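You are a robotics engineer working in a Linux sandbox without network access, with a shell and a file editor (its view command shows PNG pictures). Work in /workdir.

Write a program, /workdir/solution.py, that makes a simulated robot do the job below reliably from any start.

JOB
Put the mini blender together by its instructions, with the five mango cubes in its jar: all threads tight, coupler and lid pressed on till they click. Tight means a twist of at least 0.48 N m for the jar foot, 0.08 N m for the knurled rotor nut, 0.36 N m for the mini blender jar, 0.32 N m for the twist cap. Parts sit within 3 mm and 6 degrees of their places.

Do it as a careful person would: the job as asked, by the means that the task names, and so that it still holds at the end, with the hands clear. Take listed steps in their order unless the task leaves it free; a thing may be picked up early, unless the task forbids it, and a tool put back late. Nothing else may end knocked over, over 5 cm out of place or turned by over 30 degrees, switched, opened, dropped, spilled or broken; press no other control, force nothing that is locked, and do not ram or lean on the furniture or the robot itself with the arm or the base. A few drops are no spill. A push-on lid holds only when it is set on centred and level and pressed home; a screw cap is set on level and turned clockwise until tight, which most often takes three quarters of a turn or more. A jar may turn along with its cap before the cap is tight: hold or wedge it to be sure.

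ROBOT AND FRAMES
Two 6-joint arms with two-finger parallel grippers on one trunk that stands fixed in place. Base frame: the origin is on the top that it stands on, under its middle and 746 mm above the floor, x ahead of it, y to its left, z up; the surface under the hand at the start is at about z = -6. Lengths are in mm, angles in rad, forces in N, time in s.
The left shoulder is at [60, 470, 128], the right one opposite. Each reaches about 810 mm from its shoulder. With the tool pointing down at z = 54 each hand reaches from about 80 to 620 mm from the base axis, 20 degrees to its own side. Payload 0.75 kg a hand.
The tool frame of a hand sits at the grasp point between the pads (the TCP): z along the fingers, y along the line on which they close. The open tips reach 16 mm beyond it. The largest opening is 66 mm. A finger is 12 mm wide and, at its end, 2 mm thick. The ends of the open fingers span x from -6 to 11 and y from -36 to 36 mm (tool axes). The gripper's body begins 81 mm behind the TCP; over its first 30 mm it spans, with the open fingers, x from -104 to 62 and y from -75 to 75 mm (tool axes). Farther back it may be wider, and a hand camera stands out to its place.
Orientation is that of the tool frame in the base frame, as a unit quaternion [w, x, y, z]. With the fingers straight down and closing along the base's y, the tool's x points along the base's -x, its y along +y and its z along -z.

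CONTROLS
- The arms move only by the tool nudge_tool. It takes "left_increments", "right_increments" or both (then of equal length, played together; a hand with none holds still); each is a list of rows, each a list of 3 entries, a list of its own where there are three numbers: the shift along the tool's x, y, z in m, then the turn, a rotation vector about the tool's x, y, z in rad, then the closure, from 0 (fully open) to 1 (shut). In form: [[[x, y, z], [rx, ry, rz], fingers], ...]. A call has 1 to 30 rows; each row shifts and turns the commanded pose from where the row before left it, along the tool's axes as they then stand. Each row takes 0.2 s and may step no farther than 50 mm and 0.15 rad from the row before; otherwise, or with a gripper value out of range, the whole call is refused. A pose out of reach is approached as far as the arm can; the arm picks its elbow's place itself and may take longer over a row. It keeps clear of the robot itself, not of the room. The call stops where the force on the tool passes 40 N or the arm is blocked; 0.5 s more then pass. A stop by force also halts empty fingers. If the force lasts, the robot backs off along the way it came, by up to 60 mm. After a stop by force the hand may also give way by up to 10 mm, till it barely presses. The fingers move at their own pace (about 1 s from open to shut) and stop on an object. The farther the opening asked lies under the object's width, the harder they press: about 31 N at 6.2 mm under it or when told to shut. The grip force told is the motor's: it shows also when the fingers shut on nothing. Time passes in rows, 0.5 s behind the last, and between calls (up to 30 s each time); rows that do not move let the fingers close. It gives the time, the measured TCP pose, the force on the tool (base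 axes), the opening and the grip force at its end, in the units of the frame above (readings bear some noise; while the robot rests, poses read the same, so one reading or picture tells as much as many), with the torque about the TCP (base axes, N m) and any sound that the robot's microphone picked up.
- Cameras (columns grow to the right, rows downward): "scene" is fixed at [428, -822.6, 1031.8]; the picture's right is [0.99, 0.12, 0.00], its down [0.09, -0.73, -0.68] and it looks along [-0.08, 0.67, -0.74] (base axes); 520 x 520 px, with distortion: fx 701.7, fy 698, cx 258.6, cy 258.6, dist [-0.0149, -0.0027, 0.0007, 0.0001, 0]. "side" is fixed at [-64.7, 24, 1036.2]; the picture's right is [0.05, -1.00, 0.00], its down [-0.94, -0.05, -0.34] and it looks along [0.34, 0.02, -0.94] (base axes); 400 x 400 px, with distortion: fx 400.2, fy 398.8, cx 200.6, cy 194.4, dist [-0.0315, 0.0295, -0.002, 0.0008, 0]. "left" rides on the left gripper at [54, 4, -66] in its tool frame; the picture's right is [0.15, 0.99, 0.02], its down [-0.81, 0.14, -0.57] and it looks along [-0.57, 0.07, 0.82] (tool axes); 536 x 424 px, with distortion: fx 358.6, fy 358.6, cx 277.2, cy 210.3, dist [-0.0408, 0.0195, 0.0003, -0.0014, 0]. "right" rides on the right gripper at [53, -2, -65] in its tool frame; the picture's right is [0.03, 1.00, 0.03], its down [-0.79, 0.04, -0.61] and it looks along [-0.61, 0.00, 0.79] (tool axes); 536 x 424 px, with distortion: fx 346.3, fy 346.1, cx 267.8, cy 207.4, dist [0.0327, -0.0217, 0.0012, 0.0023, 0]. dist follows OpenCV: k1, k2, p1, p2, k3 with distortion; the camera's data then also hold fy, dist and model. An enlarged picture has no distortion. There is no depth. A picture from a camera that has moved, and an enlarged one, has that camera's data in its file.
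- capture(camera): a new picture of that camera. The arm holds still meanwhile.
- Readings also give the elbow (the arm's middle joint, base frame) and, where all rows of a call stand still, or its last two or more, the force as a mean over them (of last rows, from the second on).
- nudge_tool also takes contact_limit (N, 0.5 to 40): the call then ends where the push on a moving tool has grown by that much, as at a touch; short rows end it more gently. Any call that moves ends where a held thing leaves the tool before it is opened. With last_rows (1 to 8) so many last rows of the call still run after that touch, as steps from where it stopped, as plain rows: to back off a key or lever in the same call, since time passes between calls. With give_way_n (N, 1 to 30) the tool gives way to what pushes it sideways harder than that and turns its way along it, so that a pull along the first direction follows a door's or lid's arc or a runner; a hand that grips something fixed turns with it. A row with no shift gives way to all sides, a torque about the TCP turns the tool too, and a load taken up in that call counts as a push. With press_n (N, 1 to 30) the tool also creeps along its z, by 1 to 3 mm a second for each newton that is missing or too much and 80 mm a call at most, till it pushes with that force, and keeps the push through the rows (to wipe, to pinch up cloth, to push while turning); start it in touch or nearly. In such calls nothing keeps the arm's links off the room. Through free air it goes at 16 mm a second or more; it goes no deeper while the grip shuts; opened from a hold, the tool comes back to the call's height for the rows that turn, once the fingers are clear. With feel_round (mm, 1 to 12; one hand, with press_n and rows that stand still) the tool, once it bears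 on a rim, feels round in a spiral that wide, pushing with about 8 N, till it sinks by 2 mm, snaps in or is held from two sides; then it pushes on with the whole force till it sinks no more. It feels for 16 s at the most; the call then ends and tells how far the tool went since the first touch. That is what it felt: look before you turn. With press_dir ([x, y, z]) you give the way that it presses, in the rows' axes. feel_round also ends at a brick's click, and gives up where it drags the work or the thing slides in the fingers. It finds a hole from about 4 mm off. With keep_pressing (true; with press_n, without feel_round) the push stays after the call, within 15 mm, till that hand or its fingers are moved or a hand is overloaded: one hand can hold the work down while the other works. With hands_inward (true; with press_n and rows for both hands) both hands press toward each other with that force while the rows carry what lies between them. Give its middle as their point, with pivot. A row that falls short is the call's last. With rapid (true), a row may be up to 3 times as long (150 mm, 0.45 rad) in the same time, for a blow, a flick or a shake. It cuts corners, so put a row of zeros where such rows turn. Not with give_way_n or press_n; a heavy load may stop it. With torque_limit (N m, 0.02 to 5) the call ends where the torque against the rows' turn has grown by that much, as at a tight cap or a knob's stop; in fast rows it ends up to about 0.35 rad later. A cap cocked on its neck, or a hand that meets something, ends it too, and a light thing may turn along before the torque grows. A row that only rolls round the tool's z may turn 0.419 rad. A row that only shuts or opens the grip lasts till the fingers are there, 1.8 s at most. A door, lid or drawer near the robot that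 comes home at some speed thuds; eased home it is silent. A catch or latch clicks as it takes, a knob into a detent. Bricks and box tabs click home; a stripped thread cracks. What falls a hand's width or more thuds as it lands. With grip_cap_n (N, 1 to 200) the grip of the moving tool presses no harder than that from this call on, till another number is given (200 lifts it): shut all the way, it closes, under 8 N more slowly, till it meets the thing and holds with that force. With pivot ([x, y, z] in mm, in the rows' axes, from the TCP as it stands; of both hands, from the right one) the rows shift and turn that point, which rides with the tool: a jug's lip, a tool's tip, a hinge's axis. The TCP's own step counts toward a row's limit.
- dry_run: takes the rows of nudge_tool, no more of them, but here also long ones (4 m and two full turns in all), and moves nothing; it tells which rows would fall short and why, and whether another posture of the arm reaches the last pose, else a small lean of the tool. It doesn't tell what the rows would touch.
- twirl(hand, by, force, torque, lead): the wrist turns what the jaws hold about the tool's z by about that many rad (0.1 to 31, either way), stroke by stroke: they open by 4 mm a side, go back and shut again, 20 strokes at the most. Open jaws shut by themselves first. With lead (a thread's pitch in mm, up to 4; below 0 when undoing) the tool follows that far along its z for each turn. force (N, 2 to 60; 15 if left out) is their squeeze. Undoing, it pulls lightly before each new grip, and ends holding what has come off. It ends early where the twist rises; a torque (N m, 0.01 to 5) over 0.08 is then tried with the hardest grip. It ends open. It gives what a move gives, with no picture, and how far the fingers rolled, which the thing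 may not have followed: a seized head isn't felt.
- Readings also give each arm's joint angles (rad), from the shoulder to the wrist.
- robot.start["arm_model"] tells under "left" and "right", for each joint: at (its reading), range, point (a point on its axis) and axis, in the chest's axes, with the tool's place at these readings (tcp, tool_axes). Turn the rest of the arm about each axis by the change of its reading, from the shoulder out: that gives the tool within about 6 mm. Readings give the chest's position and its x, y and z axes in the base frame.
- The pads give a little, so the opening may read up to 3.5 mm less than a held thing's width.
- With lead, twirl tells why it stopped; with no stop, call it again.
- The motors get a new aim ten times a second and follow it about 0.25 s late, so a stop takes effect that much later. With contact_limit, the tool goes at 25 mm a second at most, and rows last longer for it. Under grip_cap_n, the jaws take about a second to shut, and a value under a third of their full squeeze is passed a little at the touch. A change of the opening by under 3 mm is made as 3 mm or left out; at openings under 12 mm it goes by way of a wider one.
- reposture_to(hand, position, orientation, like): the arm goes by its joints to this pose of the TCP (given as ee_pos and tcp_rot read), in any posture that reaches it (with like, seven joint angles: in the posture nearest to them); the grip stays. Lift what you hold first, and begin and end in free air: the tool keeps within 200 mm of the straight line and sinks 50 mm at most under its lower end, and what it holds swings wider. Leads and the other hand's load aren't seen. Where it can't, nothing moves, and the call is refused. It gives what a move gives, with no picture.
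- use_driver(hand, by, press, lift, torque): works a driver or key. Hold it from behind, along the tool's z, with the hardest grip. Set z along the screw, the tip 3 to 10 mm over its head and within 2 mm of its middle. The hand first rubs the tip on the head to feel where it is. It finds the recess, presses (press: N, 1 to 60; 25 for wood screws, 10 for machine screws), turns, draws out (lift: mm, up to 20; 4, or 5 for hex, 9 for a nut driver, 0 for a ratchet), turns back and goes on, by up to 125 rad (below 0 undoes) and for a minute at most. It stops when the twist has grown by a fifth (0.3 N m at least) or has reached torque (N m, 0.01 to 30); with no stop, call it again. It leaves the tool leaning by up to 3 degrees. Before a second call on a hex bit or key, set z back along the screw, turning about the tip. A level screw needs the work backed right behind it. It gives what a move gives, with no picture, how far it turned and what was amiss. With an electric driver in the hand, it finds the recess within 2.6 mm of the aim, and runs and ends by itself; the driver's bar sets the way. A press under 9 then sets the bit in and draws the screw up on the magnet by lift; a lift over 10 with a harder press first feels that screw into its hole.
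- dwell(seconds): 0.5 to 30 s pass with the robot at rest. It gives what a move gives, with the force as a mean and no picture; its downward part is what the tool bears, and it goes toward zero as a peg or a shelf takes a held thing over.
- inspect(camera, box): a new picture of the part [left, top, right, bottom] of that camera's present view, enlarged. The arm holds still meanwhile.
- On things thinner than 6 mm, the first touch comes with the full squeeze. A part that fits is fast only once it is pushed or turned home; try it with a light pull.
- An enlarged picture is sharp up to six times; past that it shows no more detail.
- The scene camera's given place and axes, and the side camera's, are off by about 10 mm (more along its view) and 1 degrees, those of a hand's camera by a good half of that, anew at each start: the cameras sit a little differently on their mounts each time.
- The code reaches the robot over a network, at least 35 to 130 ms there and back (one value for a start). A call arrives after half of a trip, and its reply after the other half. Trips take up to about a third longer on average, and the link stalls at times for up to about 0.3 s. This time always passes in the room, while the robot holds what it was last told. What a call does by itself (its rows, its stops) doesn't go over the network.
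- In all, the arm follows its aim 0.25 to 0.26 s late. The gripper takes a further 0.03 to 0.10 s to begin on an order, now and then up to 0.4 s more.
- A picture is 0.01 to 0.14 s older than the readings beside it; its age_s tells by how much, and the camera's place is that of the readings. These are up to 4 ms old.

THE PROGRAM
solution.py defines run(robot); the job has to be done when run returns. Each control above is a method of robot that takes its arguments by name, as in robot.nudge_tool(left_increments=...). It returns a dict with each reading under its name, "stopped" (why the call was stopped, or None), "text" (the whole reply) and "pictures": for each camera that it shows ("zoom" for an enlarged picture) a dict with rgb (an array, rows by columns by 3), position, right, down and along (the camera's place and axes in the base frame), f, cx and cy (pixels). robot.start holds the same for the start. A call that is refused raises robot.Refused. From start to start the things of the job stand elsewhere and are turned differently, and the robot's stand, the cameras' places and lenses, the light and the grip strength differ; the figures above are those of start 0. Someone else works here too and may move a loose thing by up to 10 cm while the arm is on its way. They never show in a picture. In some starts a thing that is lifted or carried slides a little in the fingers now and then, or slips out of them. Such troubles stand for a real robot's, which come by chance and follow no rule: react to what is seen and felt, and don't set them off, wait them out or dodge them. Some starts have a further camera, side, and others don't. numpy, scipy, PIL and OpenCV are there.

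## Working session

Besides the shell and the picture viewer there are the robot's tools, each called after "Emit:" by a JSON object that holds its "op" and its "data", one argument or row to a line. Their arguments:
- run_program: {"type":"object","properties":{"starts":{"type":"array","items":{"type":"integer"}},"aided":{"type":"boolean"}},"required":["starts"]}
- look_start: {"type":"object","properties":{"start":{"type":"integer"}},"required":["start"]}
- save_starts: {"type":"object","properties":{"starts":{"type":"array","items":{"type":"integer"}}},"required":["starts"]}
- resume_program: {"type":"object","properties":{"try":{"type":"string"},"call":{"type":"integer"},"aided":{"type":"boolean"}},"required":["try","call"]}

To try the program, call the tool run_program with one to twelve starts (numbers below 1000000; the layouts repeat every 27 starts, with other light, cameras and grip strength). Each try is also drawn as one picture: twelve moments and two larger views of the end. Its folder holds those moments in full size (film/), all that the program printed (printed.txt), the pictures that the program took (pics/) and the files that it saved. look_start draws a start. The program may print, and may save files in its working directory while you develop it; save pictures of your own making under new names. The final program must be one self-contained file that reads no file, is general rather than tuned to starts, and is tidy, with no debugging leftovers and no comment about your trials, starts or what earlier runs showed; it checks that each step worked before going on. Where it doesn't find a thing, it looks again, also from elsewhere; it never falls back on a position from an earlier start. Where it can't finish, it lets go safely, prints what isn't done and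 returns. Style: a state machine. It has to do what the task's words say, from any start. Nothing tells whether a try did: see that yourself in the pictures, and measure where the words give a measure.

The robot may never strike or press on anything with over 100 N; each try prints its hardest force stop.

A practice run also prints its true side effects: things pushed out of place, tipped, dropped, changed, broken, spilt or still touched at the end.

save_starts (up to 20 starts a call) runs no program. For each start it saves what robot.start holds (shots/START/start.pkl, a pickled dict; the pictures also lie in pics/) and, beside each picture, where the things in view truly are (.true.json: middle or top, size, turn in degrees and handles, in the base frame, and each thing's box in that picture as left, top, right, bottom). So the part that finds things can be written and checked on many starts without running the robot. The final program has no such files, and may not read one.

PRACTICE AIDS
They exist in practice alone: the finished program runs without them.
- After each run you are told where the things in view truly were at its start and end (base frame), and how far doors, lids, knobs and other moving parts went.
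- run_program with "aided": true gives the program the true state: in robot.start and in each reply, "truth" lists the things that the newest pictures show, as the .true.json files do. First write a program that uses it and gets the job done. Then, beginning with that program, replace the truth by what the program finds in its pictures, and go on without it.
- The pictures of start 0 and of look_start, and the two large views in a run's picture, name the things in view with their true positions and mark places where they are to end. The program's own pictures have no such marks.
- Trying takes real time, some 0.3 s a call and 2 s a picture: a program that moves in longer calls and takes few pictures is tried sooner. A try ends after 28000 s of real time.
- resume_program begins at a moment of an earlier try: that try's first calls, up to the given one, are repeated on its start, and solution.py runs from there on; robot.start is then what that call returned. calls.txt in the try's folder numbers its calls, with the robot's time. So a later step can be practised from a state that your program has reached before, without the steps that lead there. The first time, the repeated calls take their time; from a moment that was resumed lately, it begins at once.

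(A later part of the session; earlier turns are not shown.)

```bash
cd /workdir && cat src/p30_arm.py src/p40_survey.py
```

```text
# ---------------------------------------------------------------- the arms

FLANGE = np.array([[0, 0, 1], [0, 1, 0], [-1, 0, 0]], float)        # tool axes on the last link
STIFFNESS = np.array([70, 235, 235, 70, 70, 9.5])                   # N m per rad
LOWEST = np.array([-2.3, -1.8, 0.3, -1.5, 0.2, -2.98])              # the joint angles that are used
HIGHEST = np.array([2.3, -0.1, 2.75, 1.5, 2.18, 2.98])
TRUST_IN_STRAIN = np.array([0, 0.5, 0.4, 0.3, 0.3, 0])
STILL = [0.0, 0.0, 0.0]


class Trouble(Exception):
    """A step did not go as it should."""


class Link:
    """The robot and its newest readings."""

    def __init__(self, robot):
        self.robot = robot
        self.readings = {key: value for key, value in robot.start.items() if key != "pictures"}
        self.heard = ""

    def call(self, control, **arguments):
        try:
            reply = getattr(self.robot, control)(**arguments)
        except self.robot.Refused as refusal:
            raise Trouble(f"{control} was refused: {refusal}") from None
        self.readings.update({key: value for key, value in reply.items() if key != "pictures"})
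        self.heard += " ".join(str(value) for key, value in reply.items() if "sound" in key or "heard" in key)
        return reply


class Arm:
    """One arm. Its joint angles are those that the motors report; poses are where the tool truly is."""

    def __init__(self, link, name):
        self.link, self.name = link, name
        model = link.readings["arm_model"][name]
        shoulder, elbow, wrist = np.array(model["point"])[[1, 3, 5]]
        self.shoulder = shoulder + link.readings["chest position"]
        self.lengths = np.linalg.norm([elbow - shoulder, wrist - elbow, model["tcp"] - wrist], axis=1)
        self.errors = np.zeros(9)           # of the six joints' zeros and of the shoulder's place
        self.aim = self.joints              # where the joints would come to rest in free air
        self.departure = self.joints        # where they stood before the last move
        self.side = np.zeros(6)             # the way each joint was last driven
        self.lead = np.zeros(6)             # how far the command lies beyond the aim, to push
        self.jaws = OPENING                 # the opening asked for
        self.load = np.zeros((0, 3))        # points on the skin of what it carries

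    def reading(self, what):
        return np.array(self.link.readings[f"{self.name}_{what}"], float)

    @property
    def read_pose(self):
        rotation = Rotation.from_quat(np.roll(self.reading("tcp_rot"), -1)).as_matrix()
        return pose(rotation, self.reading("ee_pos"))

    @property
    def joints(self):
        return self.backward(self.read_pose)

    @property
    def frame(self):
        return self.true_pose(self.joints)

    @property
    def opening(self):
        return float(self.reading("opening"))

    @property
    def skin(self):
        blocks = HAND_BODY + fingers(round(self.opening)) + fingers(round(self.jaws))
        return np.vstack([block.skin for block in blocks] + [self.load])

    def bodies(self):
        frame = self.frame
        return [(block, frame) for block in fingers(self.opening) + HAND_BODY]

    def links(self, joints):
        """The frame behind each joint."""
        frames, frame = [], shift(*self.shoulder)
        turns = rot(np.array([UP, Y_AXIS, Y_AXIS, X_AXIS, Y_AXIS, X_AXIS]) * joints[:, None])
        for turn, length in zip(turns, (0, 0, self.lengths[0], self.lengths[1], 0, self.lengths[2])):
            frame = frame @ pose(turn, (length, 0, 0))
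            frames.append(frame)
        return frames

    def forward(self, joints):
        return self.links(joints)[-1] @ pose(FLANGE)

    def backward(self, frame, least_elbow=0.0):
        """Joint angles for a pose, elbow up, or for the nearest pose with the elbow bent enough."""
        upper, fore, hand = self.lengths
        wrist = frame[:3, 3] - hand * frame[:3, 2] - self.shoulder
        elbow = np.arccos(np.clip((wrist @ wrist - upper ** 2 - fore ** 2) / (2 * upper * fore), -1, 1))
        elbow = max(elbow, least_elbow)
        pitch = -np.arctan2(wrist[2], np.hypot(*wrist[:2]))
        pitch -= np.arctan2(fore * np.sin(elbow), upper + fore * np.cos(elbow))
        rest = (rot(bearing(wrist) * UP) @ rot((pitch + elbow) * Y_AXIS)).T @ frame[:3, :3] @ FLANGE.T
        return np.array([bearing(wrist), pitch, elbow, np.arctan2(rest[1, 0], -rest[2, 0]),
                         np.arccos(np.clip(rest[0, 0], -1, 1)), np.arctan2(rest[0, 1], rest[0, 2])])

    def jacobian(self, joints, point):
        frames = self.links(joints)
        axes = np.array([frame[:3, k] for frame, k in zip(frames, (2, 1, 1, 0, 1, 0))])
        return np.vstack([np.cross(axes, point - np.array(frames)[:, :3, 3]).T, axes.T])

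    def true_pose(self, joints, errors=None):
        errors = self.errors if errors is None else errors
        return shift(*errors[6:]) @ self.forward(joints + errors[:6])

    def joints_for(self, frame):
        return np.clip(self.backward(shift(*-self.errors[6:]) @ frame, LOWEST[2]) - self.errors[:6], LOWEST, HIGHEST)

    def leeway(self, frame):
        """How far (rad) a pose keeps the joints from their ends and from awkward postures."""
        joints = self.joints_for(frame)
        elbow_out = np.cos(joints[1]) * np.sin(joints[0]) * np.sign(self.shoulder[1])
        return min(np.minimum(joints - LOWEST, HIGHEST - joints).min() - 0.07, 0.18 - elbow_out)

    @staticmethod
    def overhang(joints):
        """The lever (m) with which the arm weighs on its shoulder."""
        return abs(0.306 * np.cos(joints[1]) + 0.2 * np.cos(joints[1] + joints[2]))

    def slack(self, joints):
        """How far each joint sags, and how far its friction holds it back."""
        load = self.overhang(joints)
        return (np.array([0, 0.002 + 0.038 * load, 0.009, 0, 0, 0]),
                np.array([0.002, 0.001 + 0.032 * load, 0.0065, 0.0028, 0.0028, 0.0028]))

    @property
    def command(self):
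        sag, play = self.slack(self.aim)
        return self.forward(self.aim - sag + self.side * play + self.lead)

    @property
    def strain(self):
        """The way in which each motor is felt to pull against its joint's friction, from -1 to 1."""
        joints = self.joints
        rates, load = self.jacobian(joints, self.links(joints)[4][:3, 3]), self.overhang(joints)
        torques = np.r_[self.reading("wrist_force") @ rates[:3, :3] / 1000, self.reading("torque") @ rates[3:, 3:]]
        return np.clip(([0, 1.7 * load, 0.1, 0, 0, 0] - torques) / [0.2, 0.6 + 3.4 * load, 1, 0.08, 0.23, 0.03], -1, 1)

    def anchor(self):
        """After a move through free air, take the joints to be where the command puts them."""
        reckoned = np.clip(self.side + (self.aim - self.joints) / self.slack(self.aim)[1], -1.3, 1.3)
        self.aim, self.side = self.joints, reckoned + TRUST_IN_STRAIN * (self.strain - reckoned)

    def send(self, path, rest=1, eager=1000.0, press=0.0, at=STILL, **options):
        """Drive to these joint angles one after the other, pressing down (N) at a point.

        Returns why the arm stopped, if it did."""
        rows, closure, self.departure = [], float(1 - self.jaws / OPENING), self.joints
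        for joints in path:
            way = joints - self.aim
            more = -press / 1000 * self.jacobian(joints + self.errors[:6], at)[2] / STIFFNESS - self.lead
            rates = [self.jacobian(via, self.forward(via)[:3, 3]) @ (way + more)
                     for via in np.linspace(self.aim, joints, 3)]
            count = int((np.linalg.norm(np.reshape(rates, (-1, 2, 3)), axis=2) / [26, 0.1]).max()) + 1
            for _ in range(count):
                before, self.aim, self.lead = self.command, self.aim + way / count, self.lead + more / count
                self.side = np.clip(self.side + np.clip(eager * way, -1.3, 1.3),
                                    np.minimum(self.side, -1), np.maximum(self.side, 1))
                step = twist_of(inverse(before) @ self.command)
                rows.append([(step[:3] / 1000).tolist(), step[3:].tolist(), closure])
        rows += [[STILL, STILL, closure]] * rest
        for first in range(0, len(rows), 30):
            reply = self.link.call("nudge_tool", **{f"{self.name}_increments": rows[first:first + 30]}, **options)
            if reply["stopped"]:
                self.aim, self.lead, self.side = self.joints, np.zeros(6), np.divide(*self.slack(self.joints))
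                return reply["stopped"]
        return None

    def route(self, goals, step=26.0):
        """Joint angles along a way through some poses: straight where it is short, else round the shoulder."""
        path = [self.aim]
        for goal in goals:
            start, end = path[-1], self.joints_for(goal)
            begin, finish = self.true_pose(start)[:3, 3], self.true_pose(end)[:3, 3]
            count = int(max(np.linalg.norm(finish - begin) / step, np.abs(end - start).max() / 0.09)) + 1
            straight = [2] if apart(begin, finish) > 80 else [0, 1, 2]
            for share in np.arange(1, count + 1) / count:
                via = self.true_pose(start + share * (end - start))
                via[straight, 3] = (begin + share * (finish - begin))[straight]
                path.append(self.joints_for(via))
        return path[1:]

    def go(self, path, **options):
        """Drive along a way on which nothing should be met."""
        stopped = self.send(path, **options)
        if stopped:
            raise Trouble(stopped)

    def move(self, goal, step=26.0):
        self.go(self.route([goal], step))

    def miss(self, goal):
        """The shift of the fingertips and the turn that would take the tool to a pose."""
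        frame = self.frame
        return np.r_[apply(goal, TIP) - apply(frame, TIP), rotvec(goal[:3, :3] @ frame[:3, :3].T)]

    def settle(self, goal, across=0.6, height=1.5, turn=0.015, tries=10):
        """In free air, correct the tool's pose till it is within these bounds, reversing few joints."""
        bounds = np.array([across, across, height, turn, turn, turn])
        for _ in range(tries):
            self.anchor()
            miss = self.miss(goal) / bounds
            if max(np.hypot(*miss[:2]), abs(miss[2]), np.linalg.norm(miss[3:])) < 1:
                break
            rates = self.jacobian(self.aim, apply(goal, TIP)) / bounds[:, None]
            way = np.linalg.solve(rates, miss)
            moving = np.ones(6, bool)
            for joint in np.argsort(np.abs(way)):
                fewer = moving & (np.arange(6) != joint)
                trial = np.linalg.lstsq(rates * fewer, miss, rcond=None)[0]
                if way[joint] * self.side[joint] < 0 and np.linalg.norm(rates @ trial - miss) < 0.6:
                    moving, way = fewer, trial
            self.go([self.aim + 0.4 * way, self.aim + 0.8 * way], rest=0)

    def relax(self):
        """Take the push off whatever the hand bears on, without moving."""
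        self.send(np.linspace(self.aim, self.joints, 4)[1:], eager=0)

    def grip(self, opening, force=200):
        self.jaws = opening
        self.send([], rest=5, grip_cap_n=force)


# ---------------------------------------------------------------- the hand cameras and self-calibration

class Camera:
    """The camera that rides on an arm."""

    def __init__(self, arm, other_arm):
        self.arm, self.other_arm = arm, other_arm
        self.lens = View(arm.link.robot.start["pictures"][arm.name])
        self.given = inverse(arm.read_pose) @ self.lens.frame       # its pose in the tool frame, as told
        self.mount = self.given
        self.errors = np.zeros(6)
        self.joints = arm.joints                                    # at its last picture

    def place(self, joints, errors=None, arm_errors=None):
        return self.arm.true_pose(joints, arm_errors) @ motion(self.errors if errors is None else errors) @ self.mount

    def covers(self, points, tool):
        """The share of some points that lie within its picture with the tool at a pose."""
        self.lens.frame = tool @ self.mount
        return self.lens.sees(points).mean()

    def look(self, points=None):
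        """A new view: the whole picture, or the part around some points, enlarged."""
        if points is None:
            picture = self.arm.link.call("capture", camera=self.arm.name)["pictures"][self.arm.name]
        else:
            picture = self.arm.link.call("inspect", camera=self.arm.name, box=self.box(points))["pictures"]["zoom"]
        view = View(picture)
        self.joints = self.arm.backward(view.frame @ inverse(self.given))
        view.frame = self.place(self.joints)
        view.blockers = self.arm.bodies()[:2] + self.other_arm.bodies()
        return view

    def box(self, points):
        self.lens.frame = self.place(self.arm.joints)
        size = self.lens.size
        pixels = np.clip(self.lens.pixels(points), 0, size)
        half = size / 2 * np.clip((np.ptp(pixels, axis=0) / size).max(), 1 / 6, 1)
        middle = np.clip((pixels.min(0) + pixels.max(0)) / 2, half, size - half)
        return [int(round(edge)) for edge in np.r_[middle - half, middle + half]]

    def look_for(self, shape, guess, radius, tilt=0.01, any_turn=False, behind=()):
        """Where a shape is near a guess. If it is not seen there, the estimate has no support and tells nothing."""
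        points = apply(guess, shape.points)
        if self.covers(points, self.arm.frame) > 0.25:
            if any_turn:
                points = apply(guess, drum(shape.radius, 0, shape.points[:, 2].max()))
            view = self.look(np.vstack([points + margin for margin in ball(0, radius + 3)]))
            view.blockers += behind
            found = match(view, shape, guess, radius, tilt, any_turn)
            #D seen(self, view, shape, guess, found, radius, tilt, any_turn)
            if found.support > shape.enough:
                return found
        return Estimate(guess, [1e3] * 6)

    def find_mount(self):
        """Place the camera by the outline of the open fingers; returns the covariance left, or None."""
        view = self.look()
        view.frame, view.blockers = self.given, []
        outline, spread = fingers_outline(self.arm.opening), np.array([5, 5, 8, 0.007, 0.007, 0.007])
        depths = [shift(*depth * view.frame[:3, 2]) for depth in np.arange(-27, 28, 3)]
        starts = search(view, outline, depths, grid(18, 1) @ view.frame[:3, :3].T, 1, 0.03, 6)
        fits = [fit(view, outline, start, spread, anchor=np.eye(4)) for _, start in starts]
        frame, information, support, _ = max(fits, key=lambda found: found[2])
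        #D log('mount', self.arm.name, round(support, 2), frame[:3, 3]); draw(view, [(outline, frame)], 'mount')
        if support < 0.88:
            return None
        self.mount = inverse(frame) @ self.given
        return np.linalg.inv(information / 4 + np.diag(spread ** -2.0)) + np.diag([0.3, 0.1, 0.3, 0, 0, 0]) ** 2


class Survey:
    """Least squares over sightings of upright parts, for the errors of the arms and cameras,
    the size of the parts and the places where they stand."""

    def __init__(self, arms):
        self.sightings, self.slots = [], {}
        self.values, self.expected, self.prior = np.zeros(0), np.zeros(0), np.zeros((0, 0))
        self.unknown("scale", [1.0], np.diag([0.025]) ** 2)
        for arm in arms:
            self.unknown(arm, np.zeros(9), np.diag([0.014, 0.008, 0.01, 0.05, 0.05, 0.05, 3, 3, 2]) ** 2)

    def unknown(self, key, value, covariance):
        self.slots[key] = len(self.values) + np.arange(len(value))
        self.values, self.expected = np.r_[self.values, value], np.r_[self.expected, value]
        self.prior = block_diag(self.prior, np.linalg.inv(covariance))

    def __getitem__(self, key):
        return self.values[self.slots[key]]

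    @property
    def scale(self):
        return self["scale"][0]

    @staticmethod
    def misfit(sighting, values):
        """How far a sighted part is from standing upright at its landmark."""
        seen = sighting["seen"]
        camera = sighting["camera"].place(sighting["joints"], values[4:10], values[10:])
        frame = camera @ pose(seen[:3, :3], seen[:3, 3] * values[0])
        return np.r_[frame[:3, 3] - values[1:4], -frame[1, 2], frame[0, 2]]

    def linearise(self, sighting):
        values = self.values[sighting["slots"]]
        here = self.misfit(sighting, values)
        sighting["rates"] = np.array([self.misfit(sighting, values + 1e-5 * axis) - here
                                      for axis in np.eye(len(values))]).T / 1e-5

    def add(self, landmark, camera, found):
        """Take in what a camera has just seen; False if it does not agree with the sightings so far."""
        if landmark not in self.slots:
            self.unknown(landmark, found.place, np.eye(3) * 100 ** 2)
        seen, noise = inverse(camera.place(camera.joints)) @ found.frame, found.doubt[:5, :5]
        slots = np.concatenate([self.slots[key] for key in ("scale", landmark, camera, camera.arm)])
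        sighting = dict(camera=camera, joints=camera.joints, slots=slots, weight=np.linalg.inv(noise),
                        seen=pose(seen[:3, :3], seen[:3, 3] / self.scale))
        self.linearise(sighting)
        doubt = np.linalg.inv(self.normal_equations()[0])[np.ix_(slots, slots)]
        misfit = self.misfit(sighting, self.values[slots])
        if misfit @ np.linalg.solve(sighting["rates"] @ doubt @ sighting["rates"].T + noise, misfit) > 40:
            return False
        self.sightings.append(sighting)
        self.solve()
        self.linearise(sighting)
        return True

    def normal_equations(self):
        matrix, pull = self.prior.copy(), self.prior @ (self.expected - self.values)
        for sighting in self.sightings:
            slots, rates = sighting["slots"], sighting["rates"]
            misfit = self.misfit(sighting, self.values[slots])
            weight = sighting["weight"] / np.sqrt(1 + misfit @ sighting["weight"] @ misfit / 10)
            matrix[np.ix_(slots, slots)] += rates.T @ weight @ rates
            pull[slots] -= rates.T @ weight @ misfit
        return matrix, pull

    def solve(self):
        for _ in range(4):
            self.values = self.values + np.linalg.solve(*self.normal_equations())
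        for key in self.slots:
            if isinstance(key, (Arm, Camera)):
                key.errors = self[key]
```

```bash
cd /workdir && cat src/p50_room.py src/p60_finder.py src/p70_plans.py
```

```text
# ---------------------------------------------------------------- the room and the ways through it

TRUNK = Block(drum(70, 0, 1100, 12) - 20 * X_AXIS)
TURRET = Block(drum(65, 0, 200, 12))
SIDES = [Block(cuboid((-500, side * 585, 0), (1000, side * 900, 900))) for side in (1, -1)]
TRAYS = Block(cuboid((-500, -900, -100), (1000, 900, 14)))
UNSEEN = Block(cuboid((-500, -900, -100), (1000, 900, 135)))
LEAFLET = Block([(x, y, z) for x, z in ((180, 90), (310, 270), (600, 270), (600, 90)) for y in (-330, 200)])
WORKSPACE = Block(np.vstack([drum(60, 0, 1, 12), drum(140, 70, 360, 12)]))      # of a hand that works on a seat


class Obstacles:
    """Convex bodies at their poses."""

    def __init__(self, bodies):
        faces = [block.faces @ inverse(frame) for block, frame in bodies]
        self.faces = np.vstack(faces)
        self.firsts = np.cumsum([0] + [len(some) for some in faces[:-1]])

    def gap(self, frame, points):
        """About how far some points, given in a frame, keep from all of them."""
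        faces = self.faces @ frame
        return np.maximum.reduceat(faces[:, :3] @ points.T + faces[:, 3:], self.firsts).min()


class Thing:
    """A part and the pose in which it was last seen."""

    def __init__(self, part, frame, score=1.0):
        self.part, self.frame = part, frame
        self.score = score                  # above 0 where it surely is that part

    @property
    def place(self):
        return self.frame[:3, 3]


class Room:
    """The arms, the things around them, and moves that keep clear of these."""

    def __init__(self, link):
        self.arms = [Arm(link, name) for name in HANDS]
        self.other = dict(zip(self.arms, self.arms[::-1]))
        self.cameras = {arm: Camera(arm, self.other[arm]) for arm in self.arms}
        self.survey = Survey(self.arms)
        self.fixtures = [(block, np.eye(4)) for block in SIDES + [TRUNK]]
        self.fixtures += [(TURRET, shift(*arm.shoulder[:2])) for arm in self.arms]
        self.floor = UNSEEN, np.eye(4)
        self.table = 0.0
        self.base = None
        self.built = []                     # the parts that are together, from the base up
        self.loose = []
        self.set_in = None                  # a thing that is on its seat, but not yet done

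    @property
    def scale(self):
        return self.survey.scale

    def nearer_arm(self, point):
        return min(self.arms, key=lambda arm: apart(arm.shoulder, point))

    def seat(self, part):
        return raised(self.base.frame, part.seat * self.scale)

    def stack_shape(self, seated):
        """The round edges of what is built, from its topmost carrier up, about the seat of a part."""
        def lifted(parts, kind):
            return [(r0, z0 + part.seat - seated.seat, r1, z1 + part.seat - seated.seat, *rest)
                    for part in parts for r0, z0, r1, z1, *rest in getattr(part.shape, kind)]

        shown = self.built[max(k for k, part in enumerate(self.built) if part.carries):]
        rings = [(r, z + part.seat - seated.seat, look) for part in shown for r, z, look in part.shape.rings]
        return Shape(lifted(self.built, "walls"), rings, lifted(shown, "flanks"), scale=self.scale,
                     enough=min(shown[0].shape.enough, 0.45))

    def bodies(self, but=None):
        """What stands on the table, but for one thing; the base stands for all that is built."""
        stack = [(part.swept, self.seat(part)) for part in self.built if but is not self.base]
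        return self.fixtures + stack + [(thing.part.body, thing.frame) for thing in self.loose if thing is not but]

    def obstacles(self, arm, more=()):
        unfinished = [(self.set_in.part.body, self.set_in.frame)] if self.set_in else []
        return Obstacles([*self.bodies(), *unfinished, self.floor, *self.other[arm].bodies(), *more])

    def travel(self, arm, goal):
        """Take the tool to a pose by the lowest way that keeps clear of everything."""
        obstacles, skin, start = self.obstacles(arm), arm.skin, arm.true_pose(arm.aim)
        ways = []
        for level in range(0, 440, 40):
            path = arm.route([raised(end, level - end[2, 3]) for end in (start, goal) if level > end[2, 3]] + [goal])
            tools = np.array([arm.true_pose(joints) for joints in [arm.aim] + path])
            gaps = np.array([obstacles.gap(tool, skin) for tool in tools])
            wanted = [gaps[end] - 4 + 0.3 * np.linalg.norm((tools - tools[end])[:, :3, 3], axis=1) for end in (0, -1)]
            ways.append(((gaps - np.minimum(np.minimum(*wanted), 30)).min(), path))
            if ways[-1][0] > 0:
                break
        to_spare, path = max(ways, key=lambda way: way[0])
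        #D log('travel', arm.name, apply(goal, TIP), 'level', level, 'spare', round(to_spare), len(path))
        if to_spare < -18:
            raise Trouble("there is no clear way")
        arm.go(path)
        arm.anchor()

    def park(self, arm, roll=0.0):
        side = np.sign(arm.shoulder[1])
        self.travel(arm, tool_at(arm.shoulder + [250, -70 * side, 170], tool_axes(roll - 0.3 * side)))

    def face(self, arm, point, distance, lean=0.0, roll=0.0, avoid=()):
        """Bring an arm's camera to look at a point, from as near to the stance asked as it can."""
        camera, obstacles, skin = self.cameras[arm], self.obstacles(arm, avoid), arm.skin
        changes = product(np.arange(-1, 1.01, 0.1), np.arange(-1.2, 1.21, 0.4), np.arange(-1.2, 1.21, 0.3),
                          (0, 0.15, -0.15, 0.3, 0.6))
        for leaning, rolling, around, farther in sorted(changes, key=lambda c: np.abs(c) @ [1, 0.4, 0.6, 1.3]):
            azimuth = bearing(point - arm.shoulder) + around
            axes = rot(-(lean + leaning) * heading(azimuth + np.pi / 2)) @ tool_axes(azimuth + roll + rolling)
            sight = apply(camera.mount, distance * (1 + farther) * unit(np.array([0, -0.2, 1])))
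            tool = pose(axes, point - axes @ sight)
            if arm.leeway(tool) > 0 and obstacles.gap(tool, skin) > 25:
                #D log('face', arm.name, point, distance, np.array([lean, roll]), np.array([leaning, rolling, around, farther]))
                self.travel(arm, tool)
                return camera
        raise Trouble("there is no place to look from")


# ---------------------------------------------------------------- finding the parts

SWEEP = [((x, side * y), side * roll)       # spots of the table, and the hand's roll to look at them with
         for x, y, roll in ((330, 270, 0), (400, 190, 2.6), (210, 300, 0), (190, 170, 0), (60, 270, 0),
                            (430, 340, -2.6), (300, 410, 1.3), (520, 200, -2.6), (300, 120, 1.3))
         for side in (-1, 1)]


def red_patch(view):
    """The middle of the largest red patch in a picture, if there is one."""
    colours = cv2.GaussianBlur(view.colours, (0, 0), 2)
    red = (np.log(colours[..., 0] / colours[..., 1]) > 0.5).astype(np.uint8)
    _, _, stats, middles = cv2.connectedComponentsWithStats(red)
    areas = stats[1:, cv2.CC_STAT_AREA]
    return middles[1 + areas.argmax()] if areas.max(initial=0) > 1500 else None


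class Finder:
    """Keeps the room's knowledge of where things stand up to date."""

    def __init__(self, room):
        self.room = room

    def find_mounts(self):
        room = self.room
        for arm, camera in room.cameras.items():
            for roll in (0, 1, -1, 2, -2):
                room.park(arm, roll)
                doubt = camera.find_mount()
                if doubt is not None:
                    room.survey.unknown(camera, np.zeros(6), doubt)
                    break
            else:
                raise Trouble(f"the {arm.name} camera does not make out its fingers")

    def find_base(self, arm):
        """Look for the base by its colour, and then for the top of what is built."""
        room = self.room
        middle = room.base.place if room.base else np.array([350.0, 0, 0])
        for aside in ((0, 0, 0), (-70, 0, 0), (0, 120, 0), (0, -120, 0)):
            camera = room.face(arm, middle + aside + 90 * UP, 380, 0.1)
            view = camera.look()
            pixel = red_patch(view)
            if pixel is None:
                continue
            guess = shift(*view.on_level(pixel, room.table + 35)[:2], room.table)
            room.built = room.built or [BASE]
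            found = camera.look_for(room.stack_shape(BASE), guess, 60, 0.1)
            if found.support:
                top = apply(found.frame, room.stack_shape(BASE).points.mean(0) * UP)
                room.base = Thing(BASE, shift(*top[:2], found.place[2]))
                return
        raise Trouble("the base is not to be seen")

    def sight(self, arm, thing, stance, radius=14, tilt=0.02):
        """Look at a thing from a stance: a distance, a lean and a roll."""
        camera = self.room.face(arm, thing.place + 0.8 * thing.part.height * UP, *stance)
        shape = thing.part.shape.sized(self.room.scale)
        found = camera.look_for(shape, thing.frame, radius, tilt, any_turn=True)
        return camera.look_for(shape, found.frame, 6, tilt) if found.support and radius > 20 else found

    def calibrate_on(self, arm, thing, stance, radius):
        """Add a sighting of an upright, round thing to the survey; False if it is not where it was."""
        room = self.room
        found = self.sight(arm, thing, stance, radius, 0.2)
        if found.support < 0.62 or not room.survey.add(thing, room.cameras[arm], found):
            #D log('survey: no', arm.name, thing.part.name, found.support)
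            return False
        thing.frame = shift(*room.survey[thing])
        #D log('survey', arm.name, thing.part.name, round(found.support, 2), off(thing.part, thing.frame), round(room.scale, 4), np.degrees(arm.errors[:6]), arm.errors[6:])
        return True

    def survey_base(self, arm):
        """Calibrate an arm by looking at the base from several stances."""
        count = 0
        for stance in 2 * [(230, 0.4, 0), (200, 0.45, 2.5), (180, 0.35, 1), (190, 0.55, -1.3), (180, 0.35, -2.5)]:
            if self.calibrate_on(arm, self.room.base, stance, 45 if count < 3 else 18):
                count += 1
            else:
                self.find_base(arm)
            if count == 5:
                return
        raise Trouble(f"the {arm.name} arm could not be calibrated")

    def locate(self, thing):
        """Measure a loose thing from two sides. If it is not there, it is struck from the list."""
        arm = self.room.nearer_arm(thing.place)
        known, count = Estimate(thing.frame, [30, 30, 8, 0.002, 0.002, 1]), 0
        for roll in (-1, 1, 0):
            found = self.sight(arm, thing, (150 + 2 * thing.part.girth, 0.05, roll))
            known, count = known.refined(found), count + bool(found.support)
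            thing.frame = upright(known.frame)
            if count == 2:
                #D log('located', thing.part.name, off(thing.part, thing.frame))
                return True
        self.room.loose = [other for other in self.room.loose if other is not thing]
        return False

    def lacks(self, part, needed):
        return sum(thing.part is part and thing.score > 0 for thing in self.room.loose) < needed.count(part)

    def rivals(self, part, place):
        """The known things that leave a part no room at a place."""
        return [thing for thing in self.room.loose + [self.room.base]
                if apart(place, thing.place) < 0.65 * (part.girth + thing.part.girth)]

    def hints(self, view, centre, part, count):
        """Poses at which a picture of the table may show a part, with the support for them."""
        shape, shifts = part.landmark.sized(self.room.scale), grid(300, 3)
        guesses = [shift(*centre + level * UP) @ spin(turn) for level in part.levels
                   for turn in np.unique(np.arange(5) * shape.period / 5)]
        for _, start in search(view, shape, guesses, shifts[view.sees(centre + shifts)], 3, count=count):
            frame, _, support, trace = fit(view, shape, start, [4, 4, 4, 0.01, 0.01, 0.3 if shape.period else 1e-4], 5)
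            if trace.share > 0.8 - part.girth / 130 and support > 0.66 * part.sure:
                yield support / part.sure, part, frame

    def scan(self, spot, roll, needed):
        """Look for the parts that are still lacking around one spot of the table."""
        room, centre = self.room, np.r_[spot, self.room.table]
        camera = room.face(room.nearer_arm(centre), centre + 30 * UP, 330, 0.15 * abs(roll), roll)
        view = camera.look()
        hints = [hint for part in dict.fromkeys(needed) if self.lacks(part, needed)
                 for hint in self.hints(view, centre, part, 7 if part in (CUBE, NUT) else 3)]
        #D scanned(view, centre, hints)
        for _, part, frame in sorted(hints, key=lambda hint: -hint[0]):
            if not self.lacks(part, needed) or any(rival.score > 0 for rival in self.rivals(part, frame[:3, 3])):
                continue
            found = camera.look_for(part.shape.sized(room.scale), frame, 8, any_turn=True)
            frame = upright(Estimate(frame, [9, 9, 4, 0.002, 0.002, 1]).refined(found).frame)
            thing, rivals = Thing(part, frame, found.support - part.sure), self.rivals(part, frame[:3, 3])
            #D log('hint', part.name, round(_ * part.sure, 2), round(found.support, 2), off(part, frame))
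            if thing.score > max([-0.1] + [rival.score for rival in rivals]):
                room.loose = [other for other in room.loose if other not in rivals] + [thing]

    def take_stock(self, needed, first=()):
        """Search the table, beginning at some spots, till these parts are found for sure."""
        for spot, roll in [*product(first, (0, 1.5, -2.6)), *SWEEP]:
            if any(self.lacks(part, needed) for part in needed):
                self.scan(spot, roll, needed)


# ---------------------------------------------------------------- choosing grips

LEANS = sorted(np.arange(-10, 11) / 10, key=lambda lean: abs(lean - 0.01))
NOTCH = np.pi / 36                          # the step by which turns are planned


class Hold:
    """One arm's grip on a part, at a lean and a turn about the part."""

    def __init__(self, arm, part, grip, lean, scale):
        self.arm, self.part, self.grip, self.lean = arm, part, grip, lean
        self.tool, self.opening = grip.hold(lean, scale)                # the tool's pose on the part
        self.loose, self.turns = grip.loosened(self.opening), grip in part.turning
        self.way = ((part.height - grip.tip) * scale + 20) / np.cos(lean)      # back along the fingers, to be clear

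    def about(self, angle):
        hold = copy(self)
        hold.tool = spin(angle) @ self.tool
        return hold

    def is_shut_on_part(self):
        if self.grip.inside:
            return self.opening - 9 < self.arm.opening < min(self.opening + 9, OPENING - 0.7)
        return max(self.opening - 4.5, self.opening / 3) < self.arm.opening < self.opening + 3


class Planner:
    """Chooses holds that the arms reach and that have room."""

    def __init__(self, room):
        self.room = room
        self.body = np.vstack([block.skin for block in HAND_BODY])

    def holds(self, part, grips, arms):
        """The ways to hold a part, the most upright first."""
        holds = [Hold(arm, part, grip, lean, self.room.scale) for lean in LEANS for grip in grips for arm in arms
                 if grip.leans[0] <= lean <= grip.leans[1]]
        return [hold for hold in holds if hold.loose > 12]

    def strokes(self, hold, frame, rise=0.0):
        """For each notch of a hold's turn about a part on the blender, how many notches on it is still possible."""
        arm, obstacles = hold.arm, Obstacles(self.room.bodies())
        tools = [frame @ spin(k * NOTCH) @ hold.tool for k in range(72)]
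        possible = [min(arm.leeway(tool), arm.leeway(raised(tool, rise)), arm.leeway(backed(tool, hold.way))) > 0
                    and obstacles.gap(tool, self.body) > 8 for tool in tools]
        return np.array([np.argmin(np.roll(possible, -k - 1)[::-1]) for k in range(72)])

    def stroke(self, arm, centre, most, step=NOTCH):
        """The tool's poses on a clockwise turn from where it is, as far as it can go."""
        start, tools = arm.true_pose(arm.aim), []
        things, other_hand, skin = Obstacles(self.room.bodies()), Obstacles(self.room.other[arm].bodies()), arm.skin
        for angle in np.arange(step, most, step):
            tool = turned(start, centre, angle)
            if arm.leeway(tool) < -0.03 or things.gap(tool, self.body) < 5 or other_hand.gap(tool, skin) < -3:
                break
            tools.append(tool)
        return tools

    @staticmethod
    def merit(hold, notches, turn):
        return min(notches * NOTCH, turn * hold.turns + 0.4) - 1.5 * abs(hold.lean) - hold.grip.drawback

    def for_picking(self, thing):
        """The best hold for taking a loose thing up and bringing it to its seat."""
        room, part, best = self.room, thing.part, (-np.inf, None)
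        around, below = Obstacles(room.bodies(but=thing)), Obstacles(room.bodies() + [room.floor])
        for hold in self.holds(part, part.grips, room.arms):
            blind = 1 - room.cameras[hold.arm].covers(drum(0.7 * part.girth, 0, 0), hold.tool)
            drawback = 2 * blind + 2 * (hold.arm is not room.nearer_arm(thing.place))
            if self.merit(hold, 72, part.turn) - drawback < best[0] or apart(hold.arm.shoulder, thing.place) > 720:
                continue
            notches = 72 if part is CUBE else self.strokes(hold, room.seat(part), part.entry + 4).max()
            for option in [hold.about(np.radians(yaw)) for yaw in hold.grip.yaws if notches]:
                tool = thing.frame @ option.tool
                tools = tool, backed(tool, hold.way), raised(tool, 30)
                leeway = min(hold.arm.leeway(tool) for tool in tools)
                if leeway > 0:
                    skin = np.vstack([finger.skin for finger in fingers(hold.loose)])
                    gap = min(min(around.gap(tool, skin), below.gap(tool, self.body) - 8) for tool in tools)
                    merit = self.merit(hold, notches, part.turn) - drawback
                    merit += 0.5 * min(leeway - 0.5, 0) + 0.15 * min(gap - 9, 0)
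                    best = max(best, (merit, option), key=lambda item: item[0]) if gap > -3 else best
        if not best[1]:
            raise Trouble("no hand gets at it")
        #D log('plan', part.name, best[1].arm.name, 'lean', best[1].lean, 'merit', round(best[0], 2))
        return best[1]

    def for_placing(self, hold):
        """The turn with which a held part is best set on its seat: with room to screw, and in the other hand's view."""
        part, seat = hold.part, self.room.seat(hold.part)
        notches = self.strokes(hold, seat, part.entry + 4)
        sight = unit((self.room.other[hold.arm].frame - seat)[:2, 3])

        def merit(k):
            tool = seat @ spin(k * NOTCH) @ hold.tool
            return (self.merit(hold, notches[k], part.turn) + min(hold.arm.leeway(tool), 0.3)
                    - 18 / part.girth * abs(tool[:2, 1] @ sight))

        if not notches.any():
            raise Trouble("its seat is out of reach")
        return spin(max(np.flatnonzero(notches), key=merit) * NOTCH)

    def for_turning(self, part, frame, turn):
        """The best hold for turning a part on the blender by an angle."""
        itself, options = Obstacles([(part.body, np.eye(4))]), []
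        for hold in self.holds(part, part.turning, self.room.arms):
            notches = self.strokes(hold, frame)
            options += [(self.merit(hold, notches[yaw // 5], turn), hold, yaw) for yaw in hold.grip.yaws
                        if notches[yaw // 5] > 2 and itself.gap(spin(np.radians(yaw)) @ hold.tool, self.body) > 3]
        if not options:
            raise Trouble("no hand gets at it")
        _, hold, yaw = max(options, key=lambda option: option[0])
        #D log('plan turn', part.name, hold.arm.name, 'lean', hold.lean, 'grip', hold.grip.width, 'merit', _)
        return hold.about(np.radians(yaw))

    def for_steadying(self, part, turner, tools):
        """The other hand's hold on a part under the one being turned, clear of most of the turning hand's poses."""
        room, seat, options = self.room, self.room.seat(part), []
        turning = [Obstacles([(block, tool) for block in HAND_BODY + fingers(turner.loose)]) for tool in tools[::2]]
        for lean in (-0.9, -1.1, -1.3):
            hold = Hold(room.other[turner.arm], part, part.grips[0], lean, room.scale)
            skin = np.vstack([self.body] + [finger.skin for finger in fingers(hold.opening)])
            for k in np.flatnonzero(self.strokes(hold, seat)):
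                option = hold.about(k * NOTCH)
                gaps = np.minimum.accumulate([hand.gap(seat @ option.tool, skin) for hand in turning])
                if gaps[0] > 0:
                    options.append((np.clip(gaps, -1, 8).sum() + hold.arm.leeway(seat @ option.tool) + lean, option))
        if not options:
            raise Trouble(f"the other hand does not get at the {part.name}")
        return max(options, key=lambda option: option[0])[1]

    def for_filling(self, arm, opening):
        """The hold that reaches farthest into the jar with the fingers opened so far."""
        seat = self.room.seat(JAR)
        options = [hold.about(bearing(seat[:3, 3] - arm.shoulder)) for hold in self.holds(JAR, MOUTH, [arm])
                   if hold.opening > opening + 8]
        for hold in sorted(options, key=lambda hold: hold.grip.tip):
            if min(arm.leeway(backed(seat @ hold.tool, way)) for way in (0, hold.way + 15)) > 0:
                return hold
        raise Trouble("the jar is out of reach")
```

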